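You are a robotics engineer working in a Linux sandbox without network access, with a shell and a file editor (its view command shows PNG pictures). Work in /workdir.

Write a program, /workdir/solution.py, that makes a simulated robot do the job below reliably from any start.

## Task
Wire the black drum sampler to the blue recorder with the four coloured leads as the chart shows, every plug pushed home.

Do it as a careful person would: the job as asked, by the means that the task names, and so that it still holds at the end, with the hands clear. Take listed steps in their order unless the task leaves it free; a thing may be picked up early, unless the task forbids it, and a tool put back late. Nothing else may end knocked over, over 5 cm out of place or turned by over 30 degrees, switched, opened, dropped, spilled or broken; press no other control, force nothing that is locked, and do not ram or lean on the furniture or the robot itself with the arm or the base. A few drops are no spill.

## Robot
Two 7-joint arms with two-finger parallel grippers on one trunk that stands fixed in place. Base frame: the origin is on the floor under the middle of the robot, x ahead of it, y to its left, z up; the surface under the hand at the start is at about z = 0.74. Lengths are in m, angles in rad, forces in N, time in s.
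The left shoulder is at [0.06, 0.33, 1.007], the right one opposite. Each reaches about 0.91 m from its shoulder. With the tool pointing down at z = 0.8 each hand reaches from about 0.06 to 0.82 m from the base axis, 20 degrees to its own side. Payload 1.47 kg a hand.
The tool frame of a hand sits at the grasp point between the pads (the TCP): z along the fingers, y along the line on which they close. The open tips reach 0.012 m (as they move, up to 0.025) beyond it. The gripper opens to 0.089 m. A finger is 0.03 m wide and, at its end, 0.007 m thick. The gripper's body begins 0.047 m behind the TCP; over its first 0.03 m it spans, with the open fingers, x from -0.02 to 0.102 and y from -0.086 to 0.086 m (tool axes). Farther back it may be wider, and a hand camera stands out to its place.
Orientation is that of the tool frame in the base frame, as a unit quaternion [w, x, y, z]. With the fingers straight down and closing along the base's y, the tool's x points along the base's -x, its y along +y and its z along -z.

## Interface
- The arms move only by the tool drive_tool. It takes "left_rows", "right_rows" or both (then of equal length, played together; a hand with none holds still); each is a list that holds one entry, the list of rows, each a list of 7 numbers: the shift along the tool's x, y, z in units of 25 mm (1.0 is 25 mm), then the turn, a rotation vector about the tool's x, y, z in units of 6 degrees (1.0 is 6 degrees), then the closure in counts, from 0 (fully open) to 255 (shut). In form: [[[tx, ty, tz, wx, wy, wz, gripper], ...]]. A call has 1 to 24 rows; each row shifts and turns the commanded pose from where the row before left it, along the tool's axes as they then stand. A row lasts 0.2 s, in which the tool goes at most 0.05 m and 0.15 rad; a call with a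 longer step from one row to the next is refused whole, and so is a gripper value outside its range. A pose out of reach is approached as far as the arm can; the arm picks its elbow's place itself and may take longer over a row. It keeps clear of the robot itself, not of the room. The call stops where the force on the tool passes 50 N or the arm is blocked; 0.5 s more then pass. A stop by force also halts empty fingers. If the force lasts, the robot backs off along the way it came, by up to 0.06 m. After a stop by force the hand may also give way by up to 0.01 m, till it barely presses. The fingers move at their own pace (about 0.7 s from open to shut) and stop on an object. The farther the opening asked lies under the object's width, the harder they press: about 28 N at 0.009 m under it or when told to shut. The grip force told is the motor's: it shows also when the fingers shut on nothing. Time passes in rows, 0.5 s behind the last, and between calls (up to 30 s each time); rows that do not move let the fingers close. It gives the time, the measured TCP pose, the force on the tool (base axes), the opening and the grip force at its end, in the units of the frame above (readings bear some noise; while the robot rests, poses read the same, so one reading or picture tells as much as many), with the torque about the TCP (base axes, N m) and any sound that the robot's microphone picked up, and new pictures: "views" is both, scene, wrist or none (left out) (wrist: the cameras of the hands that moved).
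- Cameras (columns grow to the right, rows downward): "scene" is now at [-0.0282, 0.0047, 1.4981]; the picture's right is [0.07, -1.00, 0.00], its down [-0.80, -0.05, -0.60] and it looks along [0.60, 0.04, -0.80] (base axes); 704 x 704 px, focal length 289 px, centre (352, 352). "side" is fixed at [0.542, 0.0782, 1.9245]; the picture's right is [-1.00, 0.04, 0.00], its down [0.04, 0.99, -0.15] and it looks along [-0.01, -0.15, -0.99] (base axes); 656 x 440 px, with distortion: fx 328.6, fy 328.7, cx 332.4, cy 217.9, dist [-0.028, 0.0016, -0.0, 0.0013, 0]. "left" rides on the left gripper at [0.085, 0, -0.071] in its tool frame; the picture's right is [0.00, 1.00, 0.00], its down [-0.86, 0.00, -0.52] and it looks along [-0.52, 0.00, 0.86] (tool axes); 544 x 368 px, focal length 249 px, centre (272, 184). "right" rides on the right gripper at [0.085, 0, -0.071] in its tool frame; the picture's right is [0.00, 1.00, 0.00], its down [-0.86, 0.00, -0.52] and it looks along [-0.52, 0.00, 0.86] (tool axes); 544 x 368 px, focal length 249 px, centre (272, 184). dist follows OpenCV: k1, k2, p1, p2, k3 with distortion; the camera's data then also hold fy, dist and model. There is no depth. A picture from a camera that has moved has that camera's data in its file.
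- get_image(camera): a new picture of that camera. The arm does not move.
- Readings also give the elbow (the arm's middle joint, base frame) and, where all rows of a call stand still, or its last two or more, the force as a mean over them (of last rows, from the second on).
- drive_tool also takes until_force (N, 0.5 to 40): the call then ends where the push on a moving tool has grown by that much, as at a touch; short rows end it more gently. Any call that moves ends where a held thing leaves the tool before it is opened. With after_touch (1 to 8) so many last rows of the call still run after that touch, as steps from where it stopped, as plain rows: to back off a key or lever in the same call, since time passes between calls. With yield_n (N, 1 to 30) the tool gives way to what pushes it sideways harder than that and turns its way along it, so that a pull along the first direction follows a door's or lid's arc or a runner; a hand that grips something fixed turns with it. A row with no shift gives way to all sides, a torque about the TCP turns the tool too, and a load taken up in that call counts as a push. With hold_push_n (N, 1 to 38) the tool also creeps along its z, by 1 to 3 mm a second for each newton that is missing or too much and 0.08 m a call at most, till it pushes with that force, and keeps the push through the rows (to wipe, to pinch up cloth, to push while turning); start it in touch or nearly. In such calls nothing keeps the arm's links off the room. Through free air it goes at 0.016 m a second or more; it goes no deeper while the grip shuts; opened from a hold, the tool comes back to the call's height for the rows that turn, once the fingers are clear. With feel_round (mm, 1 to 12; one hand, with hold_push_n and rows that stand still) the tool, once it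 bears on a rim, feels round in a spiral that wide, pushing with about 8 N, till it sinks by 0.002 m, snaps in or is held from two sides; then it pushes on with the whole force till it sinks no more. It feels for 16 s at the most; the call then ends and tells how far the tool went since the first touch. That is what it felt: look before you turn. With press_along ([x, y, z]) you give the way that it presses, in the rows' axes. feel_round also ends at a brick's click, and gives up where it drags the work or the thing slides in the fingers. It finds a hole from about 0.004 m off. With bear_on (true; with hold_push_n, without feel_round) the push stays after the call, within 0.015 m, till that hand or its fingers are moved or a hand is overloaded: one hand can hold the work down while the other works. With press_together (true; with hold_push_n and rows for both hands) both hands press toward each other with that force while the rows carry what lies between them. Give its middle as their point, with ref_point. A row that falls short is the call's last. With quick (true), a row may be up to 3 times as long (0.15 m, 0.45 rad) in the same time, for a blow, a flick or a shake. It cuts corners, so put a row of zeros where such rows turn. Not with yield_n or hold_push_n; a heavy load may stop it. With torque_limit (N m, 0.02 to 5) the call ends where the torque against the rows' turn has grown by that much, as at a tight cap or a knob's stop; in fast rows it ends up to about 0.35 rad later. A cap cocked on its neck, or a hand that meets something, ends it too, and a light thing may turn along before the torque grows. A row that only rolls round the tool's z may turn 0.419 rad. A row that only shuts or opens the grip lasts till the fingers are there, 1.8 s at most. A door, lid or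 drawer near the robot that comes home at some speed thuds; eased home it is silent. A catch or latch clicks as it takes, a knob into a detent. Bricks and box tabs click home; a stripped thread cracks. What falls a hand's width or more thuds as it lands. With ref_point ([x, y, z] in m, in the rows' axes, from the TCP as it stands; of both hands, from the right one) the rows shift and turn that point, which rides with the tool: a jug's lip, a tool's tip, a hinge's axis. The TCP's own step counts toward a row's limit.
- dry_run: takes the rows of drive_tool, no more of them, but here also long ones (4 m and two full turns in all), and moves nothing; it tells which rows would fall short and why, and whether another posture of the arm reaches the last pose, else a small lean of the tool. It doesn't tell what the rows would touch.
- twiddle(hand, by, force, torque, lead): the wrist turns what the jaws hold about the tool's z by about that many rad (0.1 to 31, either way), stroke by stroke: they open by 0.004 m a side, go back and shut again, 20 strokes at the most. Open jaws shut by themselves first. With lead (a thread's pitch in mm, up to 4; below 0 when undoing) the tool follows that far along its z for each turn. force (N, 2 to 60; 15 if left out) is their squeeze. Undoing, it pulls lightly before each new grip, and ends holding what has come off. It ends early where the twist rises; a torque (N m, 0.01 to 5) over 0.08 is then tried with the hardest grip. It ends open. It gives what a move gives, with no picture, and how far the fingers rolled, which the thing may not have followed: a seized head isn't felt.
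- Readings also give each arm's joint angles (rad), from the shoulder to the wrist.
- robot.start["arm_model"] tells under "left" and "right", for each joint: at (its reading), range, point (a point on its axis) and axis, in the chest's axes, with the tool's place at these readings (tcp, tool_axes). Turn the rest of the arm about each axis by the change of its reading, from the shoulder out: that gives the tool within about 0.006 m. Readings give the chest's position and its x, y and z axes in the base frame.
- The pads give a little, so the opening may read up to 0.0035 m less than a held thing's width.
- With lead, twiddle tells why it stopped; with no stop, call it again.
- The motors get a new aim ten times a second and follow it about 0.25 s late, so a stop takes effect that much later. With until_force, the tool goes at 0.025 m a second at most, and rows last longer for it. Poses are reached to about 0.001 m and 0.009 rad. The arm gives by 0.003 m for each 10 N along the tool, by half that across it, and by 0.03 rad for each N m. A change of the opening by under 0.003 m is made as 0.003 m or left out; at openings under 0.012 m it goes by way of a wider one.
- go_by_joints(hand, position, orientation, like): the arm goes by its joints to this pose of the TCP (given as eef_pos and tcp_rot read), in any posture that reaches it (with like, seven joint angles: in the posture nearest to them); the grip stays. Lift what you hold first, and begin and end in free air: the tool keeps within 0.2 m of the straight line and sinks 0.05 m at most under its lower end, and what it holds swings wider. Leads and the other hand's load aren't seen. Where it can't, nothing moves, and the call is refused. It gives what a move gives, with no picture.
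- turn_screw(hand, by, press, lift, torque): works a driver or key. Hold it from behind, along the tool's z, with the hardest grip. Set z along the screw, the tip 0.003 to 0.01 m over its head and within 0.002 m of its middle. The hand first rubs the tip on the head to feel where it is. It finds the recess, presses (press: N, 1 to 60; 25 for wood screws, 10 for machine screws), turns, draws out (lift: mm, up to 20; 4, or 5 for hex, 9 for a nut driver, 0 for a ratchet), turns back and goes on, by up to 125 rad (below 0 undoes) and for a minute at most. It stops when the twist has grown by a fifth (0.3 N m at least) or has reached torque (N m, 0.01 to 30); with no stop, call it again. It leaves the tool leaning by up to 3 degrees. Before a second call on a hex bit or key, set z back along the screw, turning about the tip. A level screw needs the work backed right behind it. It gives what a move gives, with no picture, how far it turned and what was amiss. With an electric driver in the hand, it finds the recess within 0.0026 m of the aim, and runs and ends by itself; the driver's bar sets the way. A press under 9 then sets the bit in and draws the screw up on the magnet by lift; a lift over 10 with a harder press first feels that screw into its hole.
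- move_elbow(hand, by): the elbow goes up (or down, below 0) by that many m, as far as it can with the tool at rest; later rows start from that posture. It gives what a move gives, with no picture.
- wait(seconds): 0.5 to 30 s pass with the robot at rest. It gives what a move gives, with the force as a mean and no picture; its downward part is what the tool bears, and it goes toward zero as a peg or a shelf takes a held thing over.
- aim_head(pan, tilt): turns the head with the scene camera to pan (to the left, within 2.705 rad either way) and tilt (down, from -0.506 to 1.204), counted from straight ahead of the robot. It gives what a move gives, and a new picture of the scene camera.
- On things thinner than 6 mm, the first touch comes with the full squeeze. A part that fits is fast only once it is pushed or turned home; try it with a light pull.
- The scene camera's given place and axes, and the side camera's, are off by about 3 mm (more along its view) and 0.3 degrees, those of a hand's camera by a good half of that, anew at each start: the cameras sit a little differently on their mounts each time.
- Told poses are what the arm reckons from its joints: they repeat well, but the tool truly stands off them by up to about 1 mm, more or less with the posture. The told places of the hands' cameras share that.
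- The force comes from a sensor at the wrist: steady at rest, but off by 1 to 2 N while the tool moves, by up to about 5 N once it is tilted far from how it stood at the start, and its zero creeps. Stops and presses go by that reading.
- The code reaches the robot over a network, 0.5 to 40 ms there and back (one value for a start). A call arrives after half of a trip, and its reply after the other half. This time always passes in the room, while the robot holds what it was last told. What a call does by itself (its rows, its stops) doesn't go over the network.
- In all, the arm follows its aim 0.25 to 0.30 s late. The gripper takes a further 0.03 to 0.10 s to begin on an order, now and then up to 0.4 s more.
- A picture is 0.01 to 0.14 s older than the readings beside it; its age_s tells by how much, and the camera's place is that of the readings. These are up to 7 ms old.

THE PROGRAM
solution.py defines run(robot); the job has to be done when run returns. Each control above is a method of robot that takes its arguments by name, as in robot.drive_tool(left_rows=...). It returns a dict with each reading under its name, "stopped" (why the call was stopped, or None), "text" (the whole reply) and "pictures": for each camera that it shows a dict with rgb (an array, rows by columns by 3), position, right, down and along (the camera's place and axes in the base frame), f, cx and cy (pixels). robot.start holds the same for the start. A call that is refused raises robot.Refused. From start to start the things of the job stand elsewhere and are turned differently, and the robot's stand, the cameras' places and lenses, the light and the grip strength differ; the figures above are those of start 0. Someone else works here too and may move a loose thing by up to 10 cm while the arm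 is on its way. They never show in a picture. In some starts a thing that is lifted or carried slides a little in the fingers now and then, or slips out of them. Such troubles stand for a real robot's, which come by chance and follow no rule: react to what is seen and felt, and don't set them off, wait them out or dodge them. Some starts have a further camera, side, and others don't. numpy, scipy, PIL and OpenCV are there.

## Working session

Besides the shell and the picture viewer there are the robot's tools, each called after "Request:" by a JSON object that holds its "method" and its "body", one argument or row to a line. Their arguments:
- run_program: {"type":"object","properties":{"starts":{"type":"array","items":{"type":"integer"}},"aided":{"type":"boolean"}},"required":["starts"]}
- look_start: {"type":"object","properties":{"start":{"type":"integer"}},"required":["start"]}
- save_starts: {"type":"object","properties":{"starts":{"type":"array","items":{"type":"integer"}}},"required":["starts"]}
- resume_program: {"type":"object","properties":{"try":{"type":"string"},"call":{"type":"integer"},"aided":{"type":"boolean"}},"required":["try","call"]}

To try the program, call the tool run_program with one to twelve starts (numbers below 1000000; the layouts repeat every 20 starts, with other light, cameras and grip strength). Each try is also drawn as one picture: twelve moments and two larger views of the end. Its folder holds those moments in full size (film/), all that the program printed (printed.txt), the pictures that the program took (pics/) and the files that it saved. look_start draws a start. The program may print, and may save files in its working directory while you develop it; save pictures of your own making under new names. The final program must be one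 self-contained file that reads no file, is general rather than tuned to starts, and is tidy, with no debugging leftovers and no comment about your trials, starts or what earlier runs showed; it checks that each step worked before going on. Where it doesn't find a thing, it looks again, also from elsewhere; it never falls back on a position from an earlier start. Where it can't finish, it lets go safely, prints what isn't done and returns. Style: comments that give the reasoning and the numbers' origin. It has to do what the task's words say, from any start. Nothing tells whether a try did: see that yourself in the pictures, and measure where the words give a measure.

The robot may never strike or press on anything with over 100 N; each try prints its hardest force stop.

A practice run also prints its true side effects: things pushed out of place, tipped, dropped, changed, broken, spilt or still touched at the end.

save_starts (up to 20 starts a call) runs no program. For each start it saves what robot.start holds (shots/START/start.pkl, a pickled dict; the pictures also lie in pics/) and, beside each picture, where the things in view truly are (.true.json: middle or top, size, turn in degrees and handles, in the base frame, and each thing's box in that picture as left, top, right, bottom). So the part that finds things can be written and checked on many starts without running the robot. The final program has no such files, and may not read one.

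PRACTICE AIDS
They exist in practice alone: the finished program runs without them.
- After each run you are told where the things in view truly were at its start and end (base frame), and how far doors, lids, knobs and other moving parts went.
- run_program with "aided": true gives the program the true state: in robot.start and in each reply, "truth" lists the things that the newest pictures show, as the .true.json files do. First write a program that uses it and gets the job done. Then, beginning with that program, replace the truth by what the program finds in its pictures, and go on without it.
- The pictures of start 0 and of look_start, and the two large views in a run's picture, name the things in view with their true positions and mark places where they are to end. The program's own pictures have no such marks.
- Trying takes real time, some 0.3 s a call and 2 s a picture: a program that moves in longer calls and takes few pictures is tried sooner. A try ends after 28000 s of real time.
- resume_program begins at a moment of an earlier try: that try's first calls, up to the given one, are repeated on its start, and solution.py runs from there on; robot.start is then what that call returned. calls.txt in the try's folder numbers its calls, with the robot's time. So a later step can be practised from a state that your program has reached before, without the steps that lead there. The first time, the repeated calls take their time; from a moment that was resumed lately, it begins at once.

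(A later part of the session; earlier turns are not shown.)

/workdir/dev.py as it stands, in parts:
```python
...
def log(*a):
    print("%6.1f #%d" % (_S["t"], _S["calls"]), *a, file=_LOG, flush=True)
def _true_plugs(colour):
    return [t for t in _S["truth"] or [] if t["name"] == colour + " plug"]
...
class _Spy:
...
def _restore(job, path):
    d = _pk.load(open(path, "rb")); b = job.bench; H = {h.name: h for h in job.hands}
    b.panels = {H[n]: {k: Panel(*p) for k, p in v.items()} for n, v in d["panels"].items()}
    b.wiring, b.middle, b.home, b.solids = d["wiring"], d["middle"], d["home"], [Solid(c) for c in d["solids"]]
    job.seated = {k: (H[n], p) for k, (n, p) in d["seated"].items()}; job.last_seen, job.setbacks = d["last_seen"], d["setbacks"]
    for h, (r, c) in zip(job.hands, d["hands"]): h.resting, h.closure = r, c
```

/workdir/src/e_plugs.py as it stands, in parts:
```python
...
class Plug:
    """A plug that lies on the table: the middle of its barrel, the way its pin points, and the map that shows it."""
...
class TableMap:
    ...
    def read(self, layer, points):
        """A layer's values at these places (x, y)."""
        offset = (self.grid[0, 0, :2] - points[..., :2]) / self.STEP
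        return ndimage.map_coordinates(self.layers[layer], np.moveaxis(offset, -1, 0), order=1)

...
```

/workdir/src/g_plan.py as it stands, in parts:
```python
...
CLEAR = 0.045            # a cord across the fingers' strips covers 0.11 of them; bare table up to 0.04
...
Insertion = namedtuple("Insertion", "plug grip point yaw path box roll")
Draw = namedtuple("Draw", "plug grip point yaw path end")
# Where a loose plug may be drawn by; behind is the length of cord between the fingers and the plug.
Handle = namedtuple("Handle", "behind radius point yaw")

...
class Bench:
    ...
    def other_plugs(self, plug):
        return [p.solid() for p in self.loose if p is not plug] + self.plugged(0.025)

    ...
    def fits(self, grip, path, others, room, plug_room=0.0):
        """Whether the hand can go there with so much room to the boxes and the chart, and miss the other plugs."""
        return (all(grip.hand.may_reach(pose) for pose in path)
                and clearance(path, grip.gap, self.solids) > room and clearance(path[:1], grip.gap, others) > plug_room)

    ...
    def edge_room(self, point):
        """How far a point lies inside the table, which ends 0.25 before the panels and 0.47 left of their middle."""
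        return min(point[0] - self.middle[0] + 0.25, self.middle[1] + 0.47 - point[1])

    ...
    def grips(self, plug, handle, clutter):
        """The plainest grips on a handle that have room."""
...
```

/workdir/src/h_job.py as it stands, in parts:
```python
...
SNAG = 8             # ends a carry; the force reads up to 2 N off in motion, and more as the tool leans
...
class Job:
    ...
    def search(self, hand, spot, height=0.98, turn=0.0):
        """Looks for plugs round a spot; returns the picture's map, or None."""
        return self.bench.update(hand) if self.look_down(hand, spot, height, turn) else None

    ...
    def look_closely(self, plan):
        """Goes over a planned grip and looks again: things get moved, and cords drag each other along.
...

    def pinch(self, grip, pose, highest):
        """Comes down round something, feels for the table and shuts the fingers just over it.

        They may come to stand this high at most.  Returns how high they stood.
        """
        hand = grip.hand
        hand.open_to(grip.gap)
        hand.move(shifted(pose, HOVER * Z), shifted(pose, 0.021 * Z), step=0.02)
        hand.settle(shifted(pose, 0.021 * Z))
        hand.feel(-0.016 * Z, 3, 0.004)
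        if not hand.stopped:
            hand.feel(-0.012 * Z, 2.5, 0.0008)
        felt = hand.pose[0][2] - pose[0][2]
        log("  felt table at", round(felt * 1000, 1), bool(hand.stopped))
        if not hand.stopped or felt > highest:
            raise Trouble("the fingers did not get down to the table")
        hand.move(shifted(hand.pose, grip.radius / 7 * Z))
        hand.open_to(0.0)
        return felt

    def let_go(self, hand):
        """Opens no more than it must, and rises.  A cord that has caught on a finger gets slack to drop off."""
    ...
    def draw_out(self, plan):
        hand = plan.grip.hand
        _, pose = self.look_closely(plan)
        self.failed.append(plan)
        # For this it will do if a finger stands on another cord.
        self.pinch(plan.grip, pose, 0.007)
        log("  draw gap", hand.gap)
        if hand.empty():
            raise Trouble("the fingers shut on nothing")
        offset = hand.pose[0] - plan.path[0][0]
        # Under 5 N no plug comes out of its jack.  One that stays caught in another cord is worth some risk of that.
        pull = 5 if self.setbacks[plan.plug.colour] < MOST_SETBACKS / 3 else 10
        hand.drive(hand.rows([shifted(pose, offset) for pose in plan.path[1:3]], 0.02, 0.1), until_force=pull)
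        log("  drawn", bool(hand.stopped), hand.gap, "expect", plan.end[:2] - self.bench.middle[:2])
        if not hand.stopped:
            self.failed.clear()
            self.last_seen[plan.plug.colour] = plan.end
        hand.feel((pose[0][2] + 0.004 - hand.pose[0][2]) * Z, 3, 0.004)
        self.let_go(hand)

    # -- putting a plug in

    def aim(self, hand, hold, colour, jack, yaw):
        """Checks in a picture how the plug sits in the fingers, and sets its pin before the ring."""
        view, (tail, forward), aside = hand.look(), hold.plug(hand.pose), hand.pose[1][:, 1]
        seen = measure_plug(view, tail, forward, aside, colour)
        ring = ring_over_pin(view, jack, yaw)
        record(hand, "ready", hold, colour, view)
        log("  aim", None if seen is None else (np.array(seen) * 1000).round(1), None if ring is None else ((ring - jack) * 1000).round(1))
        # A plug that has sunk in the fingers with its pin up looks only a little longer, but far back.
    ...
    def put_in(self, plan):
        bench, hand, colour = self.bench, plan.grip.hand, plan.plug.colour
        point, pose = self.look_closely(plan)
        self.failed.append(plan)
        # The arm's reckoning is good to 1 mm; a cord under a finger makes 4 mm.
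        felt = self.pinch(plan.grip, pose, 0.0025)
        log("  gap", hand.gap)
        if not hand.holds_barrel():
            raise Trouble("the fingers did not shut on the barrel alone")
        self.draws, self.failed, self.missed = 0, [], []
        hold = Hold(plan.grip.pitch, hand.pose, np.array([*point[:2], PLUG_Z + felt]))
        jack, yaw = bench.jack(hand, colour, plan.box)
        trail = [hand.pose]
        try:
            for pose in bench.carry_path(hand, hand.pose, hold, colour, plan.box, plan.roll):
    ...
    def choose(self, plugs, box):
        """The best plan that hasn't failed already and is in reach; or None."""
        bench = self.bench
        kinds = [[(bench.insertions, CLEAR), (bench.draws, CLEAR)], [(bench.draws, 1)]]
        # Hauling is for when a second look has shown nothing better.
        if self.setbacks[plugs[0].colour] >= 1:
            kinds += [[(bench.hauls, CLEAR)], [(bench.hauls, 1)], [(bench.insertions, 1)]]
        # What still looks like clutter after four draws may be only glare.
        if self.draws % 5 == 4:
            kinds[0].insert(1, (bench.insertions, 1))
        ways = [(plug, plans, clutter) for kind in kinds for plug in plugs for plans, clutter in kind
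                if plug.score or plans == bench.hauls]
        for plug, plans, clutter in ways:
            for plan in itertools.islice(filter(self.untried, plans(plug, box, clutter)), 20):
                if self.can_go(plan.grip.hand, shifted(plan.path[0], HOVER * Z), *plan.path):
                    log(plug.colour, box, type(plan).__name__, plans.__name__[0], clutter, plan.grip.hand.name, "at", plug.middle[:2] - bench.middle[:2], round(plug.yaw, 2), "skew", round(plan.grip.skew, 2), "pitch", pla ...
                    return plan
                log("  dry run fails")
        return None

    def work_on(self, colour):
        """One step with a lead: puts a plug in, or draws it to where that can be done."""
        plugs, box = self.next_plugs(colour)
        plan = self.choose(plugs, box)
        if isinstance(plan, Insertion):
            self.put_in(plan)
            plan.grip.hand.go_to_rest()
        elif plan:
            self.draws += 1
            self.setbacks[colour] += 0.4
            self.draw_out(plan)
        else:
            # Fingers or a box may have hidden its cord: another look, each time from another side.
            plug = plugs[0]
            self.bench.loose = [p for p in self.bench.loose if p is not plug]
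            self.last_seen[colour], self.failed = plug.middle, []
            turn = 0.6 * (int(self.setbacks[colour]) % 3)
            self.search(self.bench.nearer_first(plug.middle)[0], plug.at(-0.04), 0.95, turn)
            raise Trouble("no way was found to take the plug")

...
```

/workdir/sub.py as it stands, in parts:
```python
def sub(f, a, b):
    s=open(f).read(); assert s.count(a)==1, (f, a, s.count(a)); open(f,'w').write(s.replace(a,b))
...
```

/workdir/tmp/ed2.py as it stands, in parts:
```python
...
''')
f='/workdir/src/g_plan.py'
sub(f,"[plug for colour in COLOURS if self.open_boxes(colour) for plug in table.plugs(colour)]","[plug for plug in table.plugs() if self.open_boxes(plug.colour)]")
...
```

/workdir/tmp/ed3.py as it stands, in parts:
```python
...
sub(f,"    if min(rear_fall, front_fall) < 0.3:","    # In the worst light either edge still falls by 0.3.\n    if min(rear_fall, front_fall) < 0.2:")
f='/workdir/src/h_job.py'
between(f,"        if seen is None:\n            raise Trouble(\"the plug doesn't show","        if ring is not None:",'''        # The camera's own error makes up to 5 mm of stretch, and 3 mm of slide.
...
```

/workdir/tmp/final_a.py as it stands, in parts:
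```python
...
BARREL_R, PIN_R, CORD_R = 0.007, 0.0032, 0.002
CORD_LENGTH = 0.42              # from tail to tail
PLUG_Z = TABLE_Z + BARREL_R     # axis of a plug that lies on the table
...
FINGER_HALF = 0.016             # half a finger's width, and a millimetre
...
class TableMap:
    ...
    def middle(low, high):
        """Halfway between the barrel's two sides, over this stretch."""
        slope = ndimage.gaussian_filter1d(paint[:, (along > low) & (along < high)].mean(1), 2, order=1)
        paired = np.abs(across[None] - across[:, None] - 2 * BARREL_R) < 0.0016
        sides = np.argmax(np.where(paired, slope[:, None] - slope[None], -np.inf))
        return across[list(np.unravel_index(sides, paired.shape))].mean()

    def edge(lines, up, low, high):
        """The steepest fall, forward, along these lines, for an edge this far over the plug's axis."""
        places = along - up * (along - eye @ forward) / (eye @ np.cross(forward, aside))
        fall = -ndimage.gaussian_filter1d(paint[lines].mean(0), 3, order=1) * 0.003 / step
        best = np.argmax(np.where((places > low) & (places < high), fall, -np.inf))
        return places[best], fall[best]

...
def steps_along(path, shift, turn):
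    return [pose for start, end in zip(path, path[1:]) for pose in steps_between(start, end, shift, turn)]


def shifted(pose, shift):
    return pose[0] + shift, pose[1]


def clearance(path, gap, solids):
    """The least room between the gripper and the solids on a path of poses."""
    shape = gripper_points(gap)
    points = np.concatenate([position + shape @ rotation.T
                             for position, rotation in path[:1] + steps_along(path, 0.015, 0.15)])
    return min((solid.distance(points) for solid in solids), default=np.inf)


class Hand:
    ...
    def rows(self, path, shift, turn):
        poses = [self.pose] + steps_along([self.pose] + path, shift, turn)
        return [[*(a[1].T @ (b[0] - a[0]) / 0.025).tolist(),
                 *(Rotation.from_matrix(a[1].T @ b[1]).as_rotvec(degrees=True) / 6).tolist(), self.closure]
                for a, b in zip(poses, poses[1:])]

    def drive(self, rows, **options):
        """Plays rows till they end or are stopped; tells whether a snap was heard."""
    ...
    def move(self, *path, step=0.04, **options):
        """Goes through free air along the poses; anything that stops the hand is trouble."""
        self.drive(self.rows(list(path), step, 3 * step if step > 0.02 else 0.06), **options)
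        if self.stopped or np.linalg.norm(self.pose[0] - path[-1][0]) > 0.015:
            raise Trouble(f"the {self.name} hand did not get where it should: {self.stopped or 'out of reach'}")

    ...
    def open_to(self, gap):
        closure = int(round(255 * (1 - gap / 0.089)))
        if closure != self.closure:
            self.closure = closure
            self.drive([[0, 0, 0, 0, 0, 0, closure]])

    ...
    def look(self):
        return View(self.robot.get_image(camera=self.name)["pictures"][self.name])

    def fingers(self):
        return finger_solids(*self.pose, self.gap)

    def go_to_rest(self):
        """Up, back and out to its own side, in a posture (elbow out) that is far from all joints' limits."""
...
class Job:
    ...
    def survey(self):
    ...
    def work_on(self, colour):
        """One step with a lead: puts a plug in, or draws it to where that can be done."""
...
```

```bash
cd /workdir && cat src/a_head.py src/e_plugs.py src/f_hand.py; cat build.sh exp.sh pic.py
```

```text
"""Wires the drum sampler to the recorder with four leads, as the chart on the table shows.

The head camera finds the recorder; the hand cameras then measure the jacks and read the chart.
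Each plug is found on the table, gripped by its barrel, measured in the fingers and pushed into its
jack until it snaps home.  A plug that can't be gripped where it lies is first drawn into the open.
At the end all eight are checked from above, and any in doubt is pressed again.

Lengths are in m, angles in rad, forces in N.  A pose is a pair (position, rotation matrix).
"""
import itertools
from collections import namedtuple

import cv2
import numpy as np
from scipy import ndimage
from scipy.optimize import least_squares
from scipy.spatial import ConvexHull
from scipy.spatial.transform import Rotation

# ---------------------------------------------------------------------------------------------
# Sizes of the things.  The table's height is the task's; the rest was measured in the hand
# cameras' pictures and by touch.
TABLE_Z = 0.74
JACK_Z = TABLE_Z + 0.045        # the jacks' axes
JACK_PITCH = 0.040
RING_R, HOLE_R = 0.0085, 0.004  # the bright ring round a jack, and the dark disc in it
BOX_WIDTH, BOX_DEPTH, BOX_TOP = 0.170, 0.092, TABLE_Z + 0.082
BOX_SPACING = 0.21              # middle to middle; only used to aim the first look
CHART_WIDTH, CHART_HEIGHT = 0.42, 0.265
CHART_LEAN = 0.45               # backward, from upright
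BAR_LENGTH = 0.203              # the chart's coloured bars

# A plug, along its axis from the tail where the cord leaves it: black strain relief, coloured
# barrel, metal pin.
RELIEF_END, BARREL_END, PLUG_LENGTH = 0.013, 0.047, 0.076
PIN_LENGTH = PLUG_LENGTH - BARREL_END
BARREL_MIDDLE = (RELIEF_END + BARREL_END) / 2
BARREL_R, PIN_R, CORD_R = 0.007, 0.0032, 0.002
CORD_LENGTH = 0.42              # from tail to tail
PLUG_Z = TABLE_Z + BARREL_R     # axis of a plug that lies on the table

TIP_Z = 0.0247                  # the nearly shut fingertips beyond the TCP, felt on the table
FINGER_HALF = 0.016             # half a finger's width, and a millimetre
SAFE_Z = BOX_TOP + 0.085        # with the TCP here, the whole gripper passes over the boxes at any lean used

BOXES = ("sampler", "recorder")
COLOURS = ("red", "yellow", "green", "white")
X, Y, Z = np.eye(3)


def heading(yaw):
    """The level unit vector at this angle from the base's x."""
    return np.array([np.cos(yaw), np.sin(yaw), 0.0])


def bearing(vector):
    return np.arctan2(vector[1], vector[0])


def wrap(angle):
    return (angle + np.pi) % (2 * np.pi) - np.pi


def ramp(value, low, high):
    """0 at low and beyond, 1 at high and beyond, a straight line between."""
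    return np.clip((value - low) / (high - low), 0.0, 1.0)


# ---------------------------------------------------------------------------------------------
# Plugs and cords on the table

# From the most that the grey table and the other leads show of a tint, to what the lead itself shows.
TINT_RANGE = {"red": (0.08, 0.35), "yellow": (0.12, 0.4), "green": (0.05, 0.25)}
PLUG_SCORE = 0.42   # a plug in plain view scores 0.7 to 1, a half-hidden one about 0.5
CORD_STEP = 0.008   # two cord widths: short enough to follow its tightest bends


class Plug:
    """A plug that lies on the table: the middle of its barrel, the way its pin points, and the map that shows it."""

    def __init__(self, colour, middle, yaw, table, score=0.0):
        self.colour, self.middle, self.yaw, self.table, self.score = colour, middle, wrap(yaw), table, score

    def at(self, along):
        """The point of its axis so far from its tail."""
        return self.middle + (along - BARREL_MIDDLE) * heading(self.yaw)

    def moved(self, pivot, shift, turn):
        """The plug turned about a point, and shifted."""
        middle = pivot + shift + Rotation.from_rotvec(turn * Z).apply(self.middle - pivot)
        return Plug(self.colour, middle, self.yaw + turn, self.table)

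    def solid(self):
        return block(self.at(0), self.yaw, (0, PLUG_LENGTH), (-BARREL_R, BARREL_R), (-BARREL_R, BARREL_R))


class TableMap:
    """A picture straightened onto the plugs' level, a millimetre to the pixel, and what is where in it.

    The layers run from 0 to 1: two for each lead's colour, and "dark" for small black things.
    """
    STEP = 0.001

    def __init__(self, view, middle, width, depth, hiding):
        self.grid = plane_grid(np.array([*middle[:2], PLUG_Z]), -Y, -X, width, depth, self.STEP)
        self.eye = view.position
        hidden = np.zeros(view.rgb.shape[:2], np.uint8)
        for solid in hiding:
            outline = cv2.convexHull(np.clip(view.project(solid.corners), -5000, 5000).astype(np.int32))
            cv2.fillConvexPoly(hidden, outline, 1)
        seen = view.sees(self.grid) & (view.sample(self.grid, hidden) == 0)
        rgb = view.sample(self.grid)
        # A median over three barrel widths gives the table's colour, in light and in shade.
        table = cv2.medianBlur(np.clip(rgb, 0, 255).astype(np.uint8), 41) + np.float32(1)
        layers = {**self._coloured(rgb, table), **self._white(rgb, table.mean(-1), view.sample(self.grid, view.burnt)),
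                  "dark": ramp(rgb.max(-1) / table.mean(-1), 0.78, 0.38), "seen": 1.0}
        self.layers = {name: (layer * seen).astype(np.float32) for name, layer in layers.items()}

    @staticmethod
    def _coloured(rgb, table):
        tint, table_tint, layers = tints(rgb), tints(table), {}
        glare = ramp(rgb.max(-1) / np.minimum(table.max(-1), 225), 1.0, 1.1)
        for colour, span in TINT_RANGE.items():
            plain = layers[colour + " cord"] = ramp(tint[colour], *span)
            # Glare pales up to 9 mm of a barrel's width, and may leave a white streak in it.
            pale = ramp(tint[colour] - table_tint[colour], 0.02, 0.07) * cv2.dilate(plain, disc(19))
            filled = cv2.morphologyEx(np.maximum(plain, pale), cv2.MORPH_CLOSE, disc(9))
            layers[colour] = np.maximum(plain, glare * filled)
        return layers

    @staticmethod
    def _white(rgb, table, burnt):
        grey = cv2.GaussianBlur(rgb.mean(-1), (0, 0), 0.7)
        colourless = ramp(np.ptp(rgb, axis=-1) / (grey + 12), 0.4, 0.25)
        # In bright light the white runs into the camera's limit and has less to spare.  Where the
        # table is burnt out as well, only its shadow sets a barrel off.
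        spare = np.clip(0.45 * (255 / table - 1), 0.08, 0.22)
        white = np.maximum(ramp((grey / table - 1) / spare, 0.2, 1.0), burnt)
        # A white cord outshines both its sides; a bright patch of table beside a shadow doesn't.
        sides = cv2.morphologyEx(grey, cv2.MORPH_OPEN, disc(11)) + 1
        cord = ramp((grey / sides - 1) / spare, 0.3, 0.8) * np.maximum(ramp(grey / table, 0.95, 1.05), burnt)
        return {"white": white * colourless, "white cord": cord * colourless}

    def read(self, layer, points):
        """A layer's values at these places (x, y)."""
        offset = (self.grid[0, 0, :2] - points[..., :2]) / self.STEP
        return ndimage.map_coordinates(self.layers[layer], np.moveaxis(offset, -1, 0), order=1)

    def shows(self, plug):
        """Whether the place of this plug is in plain view."""
        return self.read("seen", np.array([plug.at(s) for s in np.linspace(-0.02, BARREL_END + 0.01, 8)])).min() > 0.9

    def patch(self, layer, poses, along, across, rounded=True):
        """A layer at these mm along and across each pose (x, y, yaw): [pose, across, along].

        A rounded thing looks the wider the more it is seen from its side, and the patch widens with it.
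        """
        x, y, yaw = np.atleast_2d(poses).T[:, :, None, None]
        a, b = np.array(np.meshgrid(along, across)) * 0.001
        if rounded:
            aside = (self.eye[1] - y) * np.cos(yaw) - (self.eye[0] - x) * np.sin(yaw)
            b = b * np.hypot(1, aside / (self.eye[2] - PLUG_Z))
        points = [x + a * np.cos(yaw) - b * np.sin(yaw), y + a * np.sin(yaw) + b * np.cos(yaw)]
        return self.read(layer, np.stack(points, -1))

    def likeness(self, colour, poses):
        """How like a plug the map is with the barrel's middle at each pose; 1 at best."""
        def mean(layer, along, across):
            return self.patch(layer, poses, along, across).mean((1, 2))

        # The colour ends at the barrel's flanks and corners.  The clearer side counts most, since the
        # lead's other plug, or burnt-out table, may lie against the other.
        beyond = np.sort([mean(colour, np.linspace(-14, 14, 5), (9 * side, 11 * side))
                          + 0.5 * mean(colour, (-25, -22, 22, 25), (6 * side,)) for side in (-1, 1)], axis=0)
        barrel = mean(colour, np.linspace(-16, 16, 9), (-5, -4, 0, 4, 5)) - 0.8 * beyond[0] - 0.2 * beyond[1]
        # The relief is black and narrow, though its shadow may lie on one side.
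        relief = (mean("dark", (-27, -24.5, -22), (-1.5, 0, 1.5))
                  - np.minimum(mean("dark", (-27, -24), (-8,)), mean("dark", (-27, -24), (8,))))
        cord = self.patch(colour, poses, (-38, -42, -46), np.linspace(-8, 8, 11)).max(1).mean(1)
        return ramp(barrel, 0.2, 1.0) * ramp(relief, 0.15, 0.7) * (0.7 + 0.3 * cord)

    def centred(self, colour, pose):
        """The pose moved onto the middle line of barrel and relief, and along it till the relief is in its place."""
        across, along = np.arange(-10, 10.1, 0.5), np.arange(-35, 15.1, 1.0)
        for _ in range(3):
            body = self.patch(colour, pose, along, across)[0]
            relief = self.patch("dark", pose, along, across)[0] ** 2 * (np.abs(across) < 5)[:, None]
            mass = np.where(along < -21, relief * (along > -28), body * (along > -15)) + 1e-6
            slope, side = np.polyfit(along, across @ mass / mass.sum(0), 1, w=np.sqrt(mass.sum(0)))
            # No light hides the relief's black, nor does a barrel's shadow reach its middle line.
            black = ramp(relief[np.abs(across) < 2].min(0), 0.05, 0.3) * (along < -11) + 1e-6
            ahead = along @ black / black.sum() + 1000 * (BARREL_MIDDLE - RELIEF_END / 2)
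            shift = ahead * heading(pose[2]) + side * heading(pose[2] + np.pi / 2)
            pose = pose + (*shift[:2] * 0.001, slope)
        return pose

    def plugs(self):
        """The plugs that show, the clearest first."""
        return distinct(plug for colour in COLOURS for plug in self._candidates(colour))

    def _candidates(self, colour):
        # A 9 mm mean keeps a barrel and loses a cord.
        thick = cv2.blur(cv2.blur(self.layers[colour], (9, 9)), (5, 5))
        alone = thick - cv2.blur(self.layers[colour], (33, 33))
        by_relief = cv2.dilate(self.layers["dark"], np.ones((65, 65))) > 0.6
        peaks = (alone == ndimage.maximum_filter(alone, 13)) & (alone > 0.2) & by_relief
        for seed in self.grid[peaks][np.argsort(-alone[peaks])[:40]]:
            poses = np.array([[*(seed + shift * heading(yaw))[:2], yaw]
                              for yaw in np.arange(0, 2 * np.pi, np.pi / 18) for shift in np.arange(-4, 5) * 0.003])
            scores = self.likeness(colour, poses)
            if scores.max() > 0.6 * PLUG_SCORE:
                pose = self.centred(colour, poses[scores.argmax()])
                score = self.likeness(colour, pose)[0]
                # Centring goes astray where part of the plug is hidden.
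                pose = pose if score > 0.6 * scores.max() else poses[scores.argmax()]
                if max(score, scores.max()) > PLUG_SCORE:
                    yield Plug(colour, np.array([*pose[:2], PLUG_Z]), pose[2], self, max(score, scores.max()))

    def ridge(self, colour, poses, along):
        """How like a cord the map is over this stretch (mm) of each pose's line; 1 at best."""
        lines = self.patch(colour + " cord", poses, along, (-6, -1, 0, 1, 6)).mean(2)
        return lines[:, 1:4].mean(1) - lines[:, [0, 4]].min(1)

    def shown_at(self, points):
        """Where points in space show in the map: what lies higher, farther from the camera."""
        return self.eye + (points - self.eye) * (PLUG_Z - self.eye[2]) / (points[..., 2:] - self.eye[2])

    def cord(self, colour, tail, yaw):
        """Follows a cord from the tail of a plug that points along yaw, for as long as it shows plainly.

        Returns (length from the tail, point, yaw of the way back to the tail) at every second step.
        """
        points, yaw = [self.shown_at(tail)], yaw + np.pi
        turns = np.linspace(-0.6, 0.6, 25)
        while len(points) * CORD_STEP < CORD_LENGTH:
            # Looking 20 mm ahead bridges a cord that lies across.
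            scores = self.ridge(colour, [(*points[-1][:2], yaw + turn) for turn in turns], np.arange(4, 21, 2))
            best = np.argmax(scores - 0.15 * np.abs(turns))
            if scores[best] < 0.15:
                break
            yaw += turns[best]
            points.append(points[-1] + CORD_STEP * heading(yaw))
        return [(CORD_STEP * i, points[i], bearing(points[i - 2] - points[i + 2]))
                for i in range(4, len(points) - 2, 2)]

    def cord_near(self, colour, point, yaw):
        """This point moved aside onto a cord that runs about along yaw; None if there is none."""
        poses = np.array([(*(point + aside * heading(yaw + np.pi / 2))[:2], yaw + turn)
                          for aside in np.arange(-0.014, 0.0141, 0.001) for turn in np.linspace(-0.4, 0.4, 9)])
        scores = self.ridge(colour, poses, np.arange(-14, 15, 2))
        return np.array([*poses[scores.argmax(), :2], point[2]]) if scores.max() > 0.25 else None

    def clutter(self, colour, points, yaw, inner, outer):
        """The most that other leads cover of two strips, as long as a finger is wide, beside any of these points."""
        across = np.linspace(inner, outer, 8) * 1000
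        poses = [(x, y, yaw) for x, y, _ in self.shown_at(points)]
        strips = poses, np.linspace(-18, 18, 19), np.append(-across, across)
        return sum(self.patch(other + " cord", *strips, rounded=False).mean((1, 2)).max()
                   for other in COLOURS if other != colour)


def distinct(plugs):
    """Of plugs that share a barrel or a relief only the clearest; the clearest first."""
    kept = []
    for plug in sorted(plugs, key=lambda p: -p.score):
        if all(np.linalg.norm(plug.at(along) - other.at(along)) > 0.011
               for other in kept for along in (RELIEF_END / 2, BARREL_MIDDLE)):
            kept.append(plug)
    return kept


# ---------------------------------------------------------------------------------------------
# A hand

class Trouble(Exception):
    """A step did not go as planned.  The hand lets go, and the plug is looked for anew."""


class Moved(Exception):
    """From close by, things don't lie as the plan took them to."""


def tool_rotation(yaw, pitch=0.0, roll=0.0):
    """Fingers down, the camera behind them as seen along yaw; pitch leans their tips forward."""
    return Rotation.from_euler("ZXY", [yaw, roll, -pitch]).as_matrix() @ np.diag([-1.0, 1.0, -1.0])


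def steps_between(start, end, shift, turn):
    """Evenly spaced poses (position, rotation) after start, up to end, no farther apart than given."""
    change = Rotation.from_matrix(start[1].T @ end[1]).as_rotvec()
    count = int(max(np.linalg.norm(end[0] - start[0]) / shift, np.linalg.norm(change) / turn)) + 1
    return [(start[0] + (end[0] - start[0]) * part, start[1] @ Rotation.from_rotvec(change * part).as_matrix())
            for part in np.arange(1, count + 1) / count]


def steps_along(path, shift, turn):
    return [pose for start, end in zip(path, path[1:]) for pose in steps_between(start, end, shift, turn)]


def shifted(pose, shift):
    return pose[0] + shift, pose[1]


def clearance(path, gap, solids):
    """The least room between the gripper and the solids on a path of poses."""
    shape = gripper_points(gap)
    points = np.concatenate([position + shape @ rotation.T
                             for position, rotation in path[:1] + steps_along(path, 0.015, 0.15)])
    return min((solid.distance(points) for solid in solids), default=np.inf)


class Hand:
    """One arm with its gripper and camera, and its newest readings."""

    def __init__(self, robot, name):
        self.robot, self.name = robot, name
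        self.side = 1 if name == "left" else -1
        self.shoulder = np.array([0.06, self.side * 0.33, 1.007])
        self.rest = np.array([0.42, self.side * 0.58, 1.05]), tool_rotation(self.side * 0.7)
        self.resting = False
        self.closure = 0
        self.note(robot.start)

    def note(self, reply):
        w, x, y, z = reply[self.name + "_tcp_rot"]
        self.pose = np.array(reply[self.name + "_eef_pos"]), Rotation.from_quat([x, y, z, w]).as_matrix()
        self.gap = reply[self.name + "_finger_gap"]
        self.force = np.array(reply[self.name + "_ft_force"])
        self.stopped = reply["stopped"]

    def rows(self, path, shift, turn):
        poses = [self.pose] + steps_along([self.pose] + path, shift, turn)
        return [[*(a[1].T @ (b[0] - a[0]) / 0.025).tolist(),
                 *(Rotation.from_matrix(a[1].T @ b[1]).as_rotvec(degrees=True) / 6).tolist(), self.closure]
                for a, b in zip(poses, poses[1:])]

    def drive(self, rows, **options):
        """Plays rows till they end or are stopped; tells whether a snap was heard."""
        snapped = self.resting = False
        for first in range(0, len(rows), 24):
            reply = self.robot.drive_tool(**{self.name + "_rows": [rows[first:first + 24]]}, views="none", **options)
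            self.note(reply)
            snapped |= "snap" in reply["text"]
            if self.stopped:
                break
        return snapped

    def move(self, *path, step=0.04, **options):
        """Goes through free air along the poses; anything that stops the hand is trouble."""
        self.drive(self.rows(list(path), step, 3 * step if step > 0.02 else 0.06), **options)
        if self.stopped or np.linalg.norm(self.pose[0] - path[-1][0]) > 0.015:
            raise Trouble(f"the {self.name} hand did not get where it should: {self.stopped or 'out of reach'}")

    def settle(self, pose):
        """Takes out what is left between the reading and a pose that the hand has just gone to."""
        for _ in range(3):
            turn = Rotation.from_matrix(self.pose[1].T @ pose[1]).magnitude()
            if np.linalg.norm(self.pose[0] - pose[0]) > 0.0006 or turn > 0.008:
                self.move(pose)

    def feel(self, shift, force, step):
        """Goes straight on till the push has grown by this force; tells whether a snap was heard."""
        return self.drive(self.rows([shifted(self.pose, shift)], step, 1.0), until_force=force)

    def open_to(self, gap):
        closure = int(round(255 * (1 - gap / 0.089)))
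        if closure != self.closure:
            self.closure = closure
            self.drive([[0, 0, 0, 0, 0, 0, closure]])

    def empty(self):
        """Even a cord keeps shut fingers 3 mm apart."""
        return self.gap < 0.0015

    def holds_barrel(self):
        """The pads give less than 1 mm on a barrel; a cord beside it adds 4 mm, and the relief is 6 mm thinner."""
        return abs(self.gap - 2 * BARREL_R) < 0.002

    def may_reach(self, pose):
        """A quick guess from the arm's model: the wrist's axis lies 0.247 behind the TCP and 0.076
        aside of the fingers' line, and the straight arm ends 0.648 from the shoulder."""
        away = pose[0] - self.shoulder
        along = away @ pose[1][:, 2]
        wrist = np.hypot(along - 0.247, np.sqrt(away @ away - along ** 2) - 0.076)
        # The last joint's limit leaves little turn toward the other arm, and much away from it.
        outward = self.side * wrap(np.arctan2(-pose[1][0, 1], pose[1][1, 1]) - bearing(away))
        return 0.2 < wrist < 0.635 and -0.6 < outward < 2.9

    def reaches(self, path):
        try:
            reply = self.robot.dry_run(**{self.name + "_rows": [self.rows(path, 1.0, 1.6)]})
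        except self.robot.Refused:
            return False
        return "every row is in reach" in reply["text"]

    def look(self):
        return View(self.robot.get_image(camera=self.name)["pictures"][self.name])

    def fingers(self):
        return finger_solids(*self.pose, self.gap)

    def go_to_rest(self):
        """Up, back and out to its own side, in a posture (elbow out) that is far from all joints' limits."""
        if self.resting:
            return
        x, y, z = self.pose[0]
        raised = np.array([x, y, max(z, SAFE_Z)]), self.pose[1]
        # A move by joints may stray by 0.2, so it only begins high up and well in front of the chart.
        self.drive(self.rows([raised, (np.array([min(x, 0.45), y, self.rest[0][2]]), self.pose[1])], 0.04, 0.12))
        x, y, z, w = Rotation.from_matrix(self.rest[1]).as_quat().tolist()
        try:
            self.note(self.robot.go_by_joints(hand=self.name, position=self.rest[0].tolist(), orientation=[w, x, y, z],
                                              like=[-1.98, 0.98, 2.02, 1.88, -0.87, 1.74, -2.34]))
        except self.robot.Refused:
            self.drive(self.rows([self.rest], 0.04, 0.12))
        self.resting = True
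#!/bin/bash
cd /workdir
if [ "$1" = final ]; then cat src/*.py | grep -vE '^\s*(log|record|check_plug)\(' > solution.py; else cat src/*.py dev.py > solution.py; fi
python3 -c "import ast;ast.parse(open('/workdir/solution.py').read())"
#!/bin/bash
# exp.sh file: solution = src + dev hooks + experiment's run()
cd /workdir; cat src/*.py dev.py $1 > solution.py; python3 -c "import ast;ast.parse(open('/workdir/solution.py').read())"
"""pic.py run out cols scale t1 t2 ... : montage of the program's pictures nearest to these times (a-b for all in a range)"""
import sys, glob, os, re, numpy as np, cv2
run, out, cols, sc = sys.argv[1], sys.argv[2], int(sys.argv[3]), float(sys.argv[4])
calls = [l.split() for l in open(f'runs/{run}/calls.txt')]
shots = [(int(c[0]), float(c[1])) for c in calls if c[3] in ('get_image', 'aim_head')]
files = sorted((f for f in glob.glob(f'runs/{run}/pics/*.png') if not os.path.basename(f).startswith('000_')), key=lambda f: int(os.path.basename(f).split('_')[0]))
assert len(files) == len(shots), (len(files), len(shots))
sel = []
for a in sys.argv[5:]:
    if '-' in a:
        lo, hi = map(float, a.split('-')); sel += [i for i, s in enumerate(shots) if lo <= s[1] <= hi]
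    else: sel.append(int(np.argmin([abs(s[1] - float(a)) for s in shots])))
ims = []
for i in sel:
    im = cv2.imread(files[i])
    if im.shape[:2] == (368, 544): im = im[::-1, ::-1].copy()
    im = cv2.resize(im, None, fx=sc, fy=sc, interpolation=cv2.INTER_CUBIC if sc > 1 else cv2.INTER_AREA)
    cv2.putText(im, '%.0fs #%d %s' % (shots[i][1], shots[i][0], os.path.basename(files[i])[:-4]), (5, 18), 0, .55, (255, 0, 255), 2); ims.append(im)
H = max(i.shape[0] for i in ims); W = max(i.shape[1] for i in ims)
ims = [cv2.copyMakeBorder(i, 0, H - i.shape[0], 0, W - i.shape[1], 0) for i in ims]
while len(ims) % cols: ims.append(ims[0] * 0)
cv2.imwrite(out, np.vstack([np.hstack(ims[i:i + cols]) for i in range(0, len(ims), cols)]))
```

```bash
cd /workdir && cat dev.py && python3 pic.py 030_start67 tmp/m.png 3 1.0 431 470 520 600 680 780 && python3 - <<'E'
calls=[l.split() for l in open('/workdir/runs/030_start67/calls.txt')]
print([(int(c[0]),float(c[1])) for c in calls if c[3] in ('get_image','aim_head')][:90])
E
```

```text
# ---- development hooks
import pickle as _pk
np.set_printoptions(precision=3, suppress=True, linewidth=200)
_S = {"truth": None, "t": 0, "n": 0, "rec": [], "calls": 0}
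_LOG = open("log.txt", "w")
def log(*a):
    print("%6.1f #%d" % (_S["t"], _S["calls"]), *a, file=_LOG, flush=True)
def _true_plugs(colour):
    return [t for t in _S["truth"] or [] if t["name"] == colour + " plug"]
def check_plug(plug):
    T = _true_plugs(plug.colour)
    if T:
        t = min(T, key=lambda t: np.linalg.norm(t["centre"] - plug.at(0.038))); e = plug.at(0.038) - t["centre"]
        log("  seen-true along %.1f across %.1f z %.1f yaw %.1f tilt %d score %.2f" % (e @ heading(plug.yaw) * 1e3, np.cross(heading(plug.yaw), e)[2] * 1e3, e[2] * 1e3, np.degrees(wrap(plug.yaw - np.radians(t["yaw"] + 90))), t["tilt"], plug.score))
def record(hand, what, hold, colour, view):
    tail, fw = hold.plug(hand.pose); p = tail + 0.038 * fw
    T = _true_plugs(colour)
    t = min(T, key=lambda t: np.linalg.norm(t["centre"] - p)) if T else None
    if t: log("  ", what, "true", t["centre"], "true-model", ((t["centre"] - p) * 1000).round(1), "yaw", t["yaw"] + 90, "tilt", t["tilt"], "gap", hand.gap)
    _S["n"] += 1
    _pk.dump(dict(pic=_S["pic"][hand.name], what=what, pose=hand.pose, gap=hand.gap, colour=colour, true=t, pitch=hold.pitch, point=hold.point), open("rec%02d_%s.pkl" % (_S["n"], what), "wb"))
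class _Spy:
    def __init__(s, r): s._r = r; s.start = r.start; s.Refused = r.Refused
    def __getattr__(s, k):
        f = getattr(s._r, k)
        def call(**kw):
            r = f(**kw); _S["calls"] += 1
            if r.get("truth"): _S["truth"] = r["truth"]
            if r.get("pictures"): _S["pic"] = r["pictures"]
            _S["t"] = r.get("time_s", _S["t"])
            for line in r["text"].split("\n"):
                if line.startswith("heard") or "out of reach" in line or "fall short" in line or "left the" in line: log("   >", k, line[:200])
            if r.get("stopped") and "as much as was asked" not in r["stopped"]: log("   > STOP", r["stopped"][:200])
            return r
        return call
_run = run
def run(robot):
    _run(_Spy(robot)); log("END")
import os as _os
log(_os.getcwd())
_work_on = Job.work_on
def _saving(self, colour):
    b = self.bench
    _pk.dump(dict(panels={h.name: {k: (*p.middle, p.yaw) for k, p in v.items()} for h, v in b.panels.items()}, wiring=b.wiring, middle=b.middle,
                  solids=[s.corners for s in b.solids], home=b.home, seated={k: (h.name, p) for k, (h, p) in self.seated.items()},
                  last_seen=self.last_seen, setbacks=self.setbacks, hands=[(h.resting, h.closure) for h in self.hands]), open("state%04d.pkl" % _S["calls"], "wb"))
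    _work_on(self, colour)
Job.work_on = _saving
def _restore(job, path):
    d = _pk.load(open(path, "rb")); b = job.bench; H = {h.name: h for h in job.hands}
    b.panels = {H[n]: {k: Panel(*p) for k, p in v.items()} for n, v in d["panels"].items()}
    b.wiring, b.middle, b.home, b.solids = d["wiring"], d["middle"], d["home"], [Solid(c) for c in d["solids"]]
    job.seated = {k: (H[n], p) for k, (n, p) in d["seated"].items()}; job.last_seen, job.setbacks = d["last_seen"], d["setbacks"]
    for h, (r, c) in zip(job.hands, d["hands"]): h.resting, h.closure = r, c
[(5, 11.4), (8, 15.0), (11, 17.1), (16, 25.8), (19, 27.9), (22, 30.4), (26, 34.4), (29, 36.9), (35, 44.8), (38, 47.6), (43, 56.0), (61, 86.3), (83, 112.8), (86, 116.1), (103, 142.5), (106, 145.1), (122, 190.8), (150, 262.5), (153, 265.8), (170, 291.1), (173, 293.9), (189, 340.8), (217, 373.3), (220, 375.9), (223, 378.0), (226, 380.6), (229, 384.8), (243, 405.5), (264, 431.3), (267, 433.3), (270, 435.9), (273, 439.4), (276, 441.9), (279, 444.5), (284, 453.5), (287, 456.2), (290, 458.9), (293, 461.6), (296, 464.4), (301, 473.1), (304, 475.2), (307, 477.7), (310, 482.0), (313, 484.5), (316, 487.1), (321, 495.9), (324, 498.4), (327, 501.2), (330, 503.7), (333, 506.7), (338, 515.3), (341, 518.6), (358, 565.8), (361, 568.5), (364, 571.0), (367, 573.3), (370, 575.9), (373, 578.6), (378, 587.5), (381, 590.2), (384, 593.1), (387, 596.1), (390, 598.8), (395, 604.8), (398, 607.3), (401, 609.8), (404, 611.8), (407, 614.6), (410, 617.1), (415, 626.0), (418, 628.5), (421, 631.5), (424, 634.1), (427, 637.2), (432, 645.4), (435, 648.4), (452, 682.2), (455, 684.4), (458, 687.1), (461, 689.9), (464, 692.4), (467, 696.2), (472, 706.1), (475, 708.7), (478, 711.6), (481, 714.1), (484, 716.7), (489, 723.7), (492, 725.9), (495, 728.7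)]
```

View /workdir/tmp/m.png

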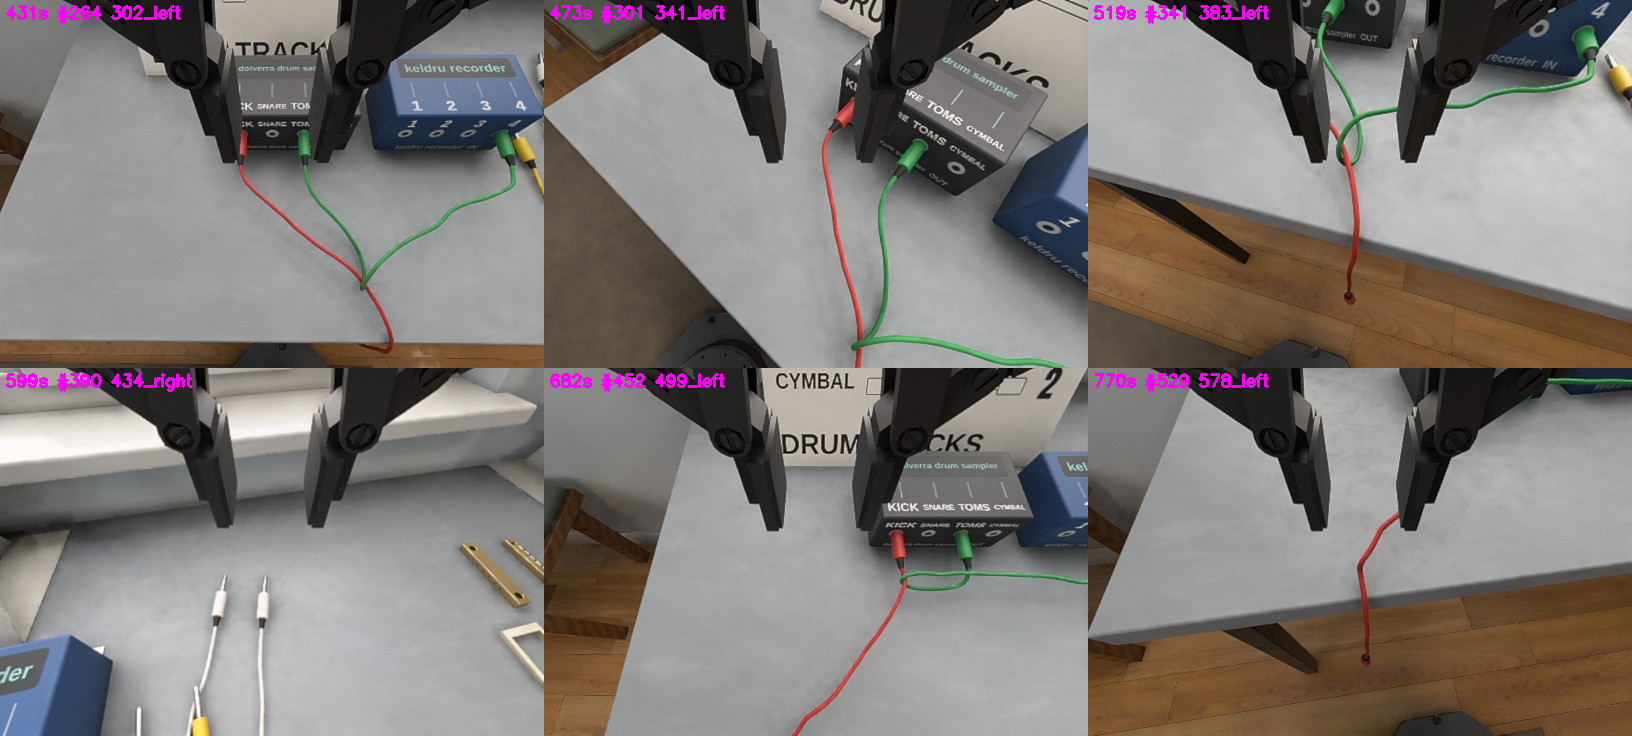

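```bash
cd /workdir && cp -r src tmp/src_v5 && sed -n 255,266p runs/030_start67/calls.txt | cut -c1-160 && cat sub.py && cat > tmp/e20.py <<'E'
def run(robot):
    job = Job(_Spy(robot)); job.survey()
    try:
        Job.work_on.__globals__["_work_on"] = lambda s, c: None
        job.work_on("red")
    finally: log("END", job.bench.middle)
E
./exp.sh tmp/e20.py
```

```text
255 419.0 s drive_tool
256 420.1 s drive_tool
257 421.1 s drive_tool
258 422.1 s drive_tool
259 424.0 s drive_tool
260 426.1 s go_by_joints
261 426.2 s dry_run
262 430.3 s drive_tool
263 431.3 s drive_tool
264 431.3 s get_image
265 431.9 s dry_run
266 433.2 s drive_tool
def sub(f, a, b):
    s=open(f).read(); assert s.count(a)==1, (f, a, s.count(a)); open(f,'w').write(s.replace(a,b))
def between(f, a, b, new):
    s=open(f).read(); assert s.count(a)==1, (f,a,s.count(a)); i=s.index(a); j=s.index(b,i) if b else len(s); open(f,'w').write(s[:i]+new+s[j:])
```

Request:
{"method": "run_program", "body": {
  "starts": [67],
  "aided": true
}}

```text
start 67: the program ran to its end; ended at 32 s after 22 calls; force stops 0; side effects: none; picture: runs/031_start67/film.png
truly, at the start (base frame, m): red lead middle [0.585, 0.25, 0.744]; red plug middle [0.703, 0.338, 0.747], turned -64.0 degrees; red plug middle [0.728, 0.288, 0.747], turned -64.0 degrees; yellow lead middle [0.457, -0.369, 0.744]; yellow plug middle [0.597, -0.328, 0.747], turned -85.0 degrees; yellow plug middle [0.604, -0.383, 0.747], turned -85.0 degrees; green lead middle [0.459, 0.21, 0.743]; green plug middle [0.604, 0.185, 0.747], turned -111.0 degrees; green plug middle [0.584, 0.132, 0.747], turned -111.0 degrees; white lead middle [0.591, -0.405, 0.743]; white plug middle [0.738, -0.414, 0.747], turned -105.0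 degrees; white plug middle [0.724, -0.468, 0.747], turned -105.0 degrees
truly, at the end (base frame, m): red lead middle [0.585, 0.25, 0.744]; red plug middle [0.703, 0.338, 0.747], turned -64.0 degrees; red plug middle [0.728, 0.288, 0.747], turned -64.0 degrees; yellow lead middle [0.457, -0.369, 0.744]; yellow plug middle [0.597, -0.328, 0.747], turned -85.0 degrees; yellow plug middle [0.604, -0.383, 0.747], turned -85.0 degrees; green lead middle [0.459, 0.21, 0.743]; green plug middle [0.604, 0.185, 0.747], turned -111.0 degrees; green plug middle [0.584, 0.132, 0.747], turned -111.0 degrees; white lead middle [0.591, -0.405, 0.743]; white plug middle [0.738, -0.414, 0.747], turned -105.0 degrees; white plug middle [0.724, -0.468, 0.747], turned -105.0 degrees; black pickup middle [0.466, -0.76, 0.755], turned -90.0 degrees; pickup ring middle [0.576, -0.76, 0.744], turned -90.0 degrees; gold pickup middle [0.466, -0.85, 0.755], turned -90.0 degrees; wiring chart middle [0.828, 0.025, 0.873], turned -90.0 degrees
```

```bash
cd /workdir && ls runs/031_start67 && python3 - <<'E'
from sub import *
sub('src/g_plan.py', '''Draw = namedtuple("Draw", "plug grip point yaw path end")
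''', '''Draw = namedtuple("Draw", "plug grip point yaw path end")
Reel = namedtuple("Reel", "plug grip point yaw path end")
''')
s = open('src/g_plan.py').read().rstrip('\n') + '''

    def reels(self, plug, _box, clutter):
        """The ways to bring up a plug that hangs over the table's edge.

        Its weight would pull a drawn cord back.  So the fingers slide over the table, out and then
        back beside the boxes, and the cord runs round one of them as round a pulley.
        """
        colour, anchor = plug.colour, self.anchor(plug.colour)
        cord = [] if plug.score else plug.table.cord(colour, anchor, 0.0)
        if all(self.edge_room(point) > FINGER_HALF for _, point, _ in cord):
            return
        side = np.sign(anchor[1] - self.middle[1])
        # The plug should stay 0.09 of cord short of the fingers.
        ends = [np.array([self.middle[0] + x, self.middle[1] + 0.36 * side, PLUG_Z]) for x in (0.08, 0.03, -0.02)]
        end = next(end for end in ends if np.linalg.norm(end - anchor) < CORD_LENGTH - 0.09 or end is ends[-1])
        for length, point, yaw in cord[::-1]:
            corner = np.array([point[0], self.middle[1] + 0.33 * side, PLUG_Z])
            for grip in self.grips(plug, Handle(0.0, CORD_R, point, yaw), clutter) if length > 0.12 else []:
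                path = [grip.pose(place, yaw) for place in (point, corner, end)]
                if not grip.pitch and self.fits(grip, path, [], 0.006) and clearance(path, grip.gap, self.other_plugs(plug)) > 0:
                    yield Reel(plug, grip, point, yaw, path, end - 0.12 * X)
                    break

'''
open('src/g_plan.py','w').write(s)
sub('src/h_job.py', '''    def pinch(self, grip, pose, highest):
        """Comes down round something, feels for the table and shuts the fingers just over it.

        They may come to stand this high at most.  Returns how high they stood.
''', '''    def straddle(self, grip, pose, highest):
        """Comes down round something, feels for the table and lifts the fingers just off it.

        They may come to stand this high at most.  Returns how high they stood.
''')
sub('src/h_job.py', '''        hand.move(shifted(hand.pose, grip.radius / 7 * Z))
        hand.open_to(0.0)
        return felt
''', '''        hand.move(shifted(hand.pose, grip.radius / 7 * Z))
        return felt
''')
sub('src/h_job.py', '''        self.pinch(plan.grip, pose, 0.007)
''', '''        self.straddle(plan.grip, pose, 0.007)
        hand.open_to(0.0)
''')
sub('src/h_job.py', '''        felt = self.pinch(plan.grip, pose, 0.0025)
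''', '''        felt = self.straddle(plan.grip, pose, 0.0025)
        hand.open_to(0.0)
''')
sub('src/h_job.py', '''    # -- putting a plug in
''', '''    def reel_in(self, plan):
        hand = plan.grip.hand
        _, pose = self.look_closely(plan)
        self.failed.append(plan)
        self.straddle(plan.grip, pose, 0.0025)
        # A cord would slip under fingertips that stood higher than its middle.
        offset = (hand.pose[0][2] + 0.0007 - pose[0][2]) * Z
        hand.drive(hand.rows([shifted(pose, offset) for pose in plan.path], 0.02, 0.1), until_force=SNAG)
        log("  reeled", bool(hand.stopped), hand.pose[0] - self.bench.middle, hand.force)
        self.last_seen[plan.plug.colour] = plan.end
        self.let_go(hand)

    # -- putting a plug in
''')
sub('src/h_job.py', '''            kinds += [[(bench.hauls, CLEAR)], [(bench.hauls, 1)], [(bench.insertions, 1)]]''',
 '''            kinds += [[(bench.reels, CLEAR), (bench.hauls, CLEAR)], [(bench.hauls, 1)], [(bench.insertions, 1)]]''')
sub('src/h_job.py', '''                if plug.score or plans == bench.hauls]''', '''                if plug.score or plans in (bench.reels, bench.hauls)]''')
sub('src/h_job.py', '''        elif plan:
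            self.draws += 1
''', '''        elif isinstance(plan, Reel):
            self.reel_in(plan)
        elif plan:
            self.draws += 1
''')
E
cat > tmp/e21.py <<'E'
def run(robot):
    import glob
    job = Job(_Spy(robot)); _restore(job, "/workdir/runs/031_start67/state0022.pkl"); b = job.bench
    b.home = {("green", "sampler"), ("green", "recorder"), ("red", "sampler")}
    for h in job.hands: h.resting = True; h.closure = 186
    job.setbacks["red"] = 2
    anchor = b.anchor("red")
    table = job.search(job.hands[0], anchor - 0.08 * X)
    plug = Plug("red", anchor - 0.15 * X, np.pi, table)
    log([(round(l, 2), (p - b.middle)[:2]) for l, p, y in table.cord("red", anchor, 0.0)])
    plan = job.choose([plug], "recorder")
    hand = plan.grip.hand
    _, pose = job.look_closely(plan)
    job.straddle(plan.grip, pose, 0.0025)
    offset = (hand.pose[0][2] + 0.0007 - pose[0][2]) * Z
    for p in steps_along([shifted(q, offset) for q in plan.path], 0.06, 1):
        hand.drive(hand.rows([p], 0.02, 0.1), until_force=SNAG); hand.look()
        log(bool(hand.stopped), hand.pose[0] - b.middle, hand.force, [t["centre"] - b.middle for t in _true_plugs("red")])
    job.let_go(hand)
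    job.search(hand, plan.end)
    log([(p.colour, p.middle - b.middle) for p in b.loose])
    hand.go_to_rest()
E
./exp.sh tmp/e21.py
```

```text
calls.txt
film
film.png
log.txt
pics
printed.txt
solution.py
state0022.pkl
```

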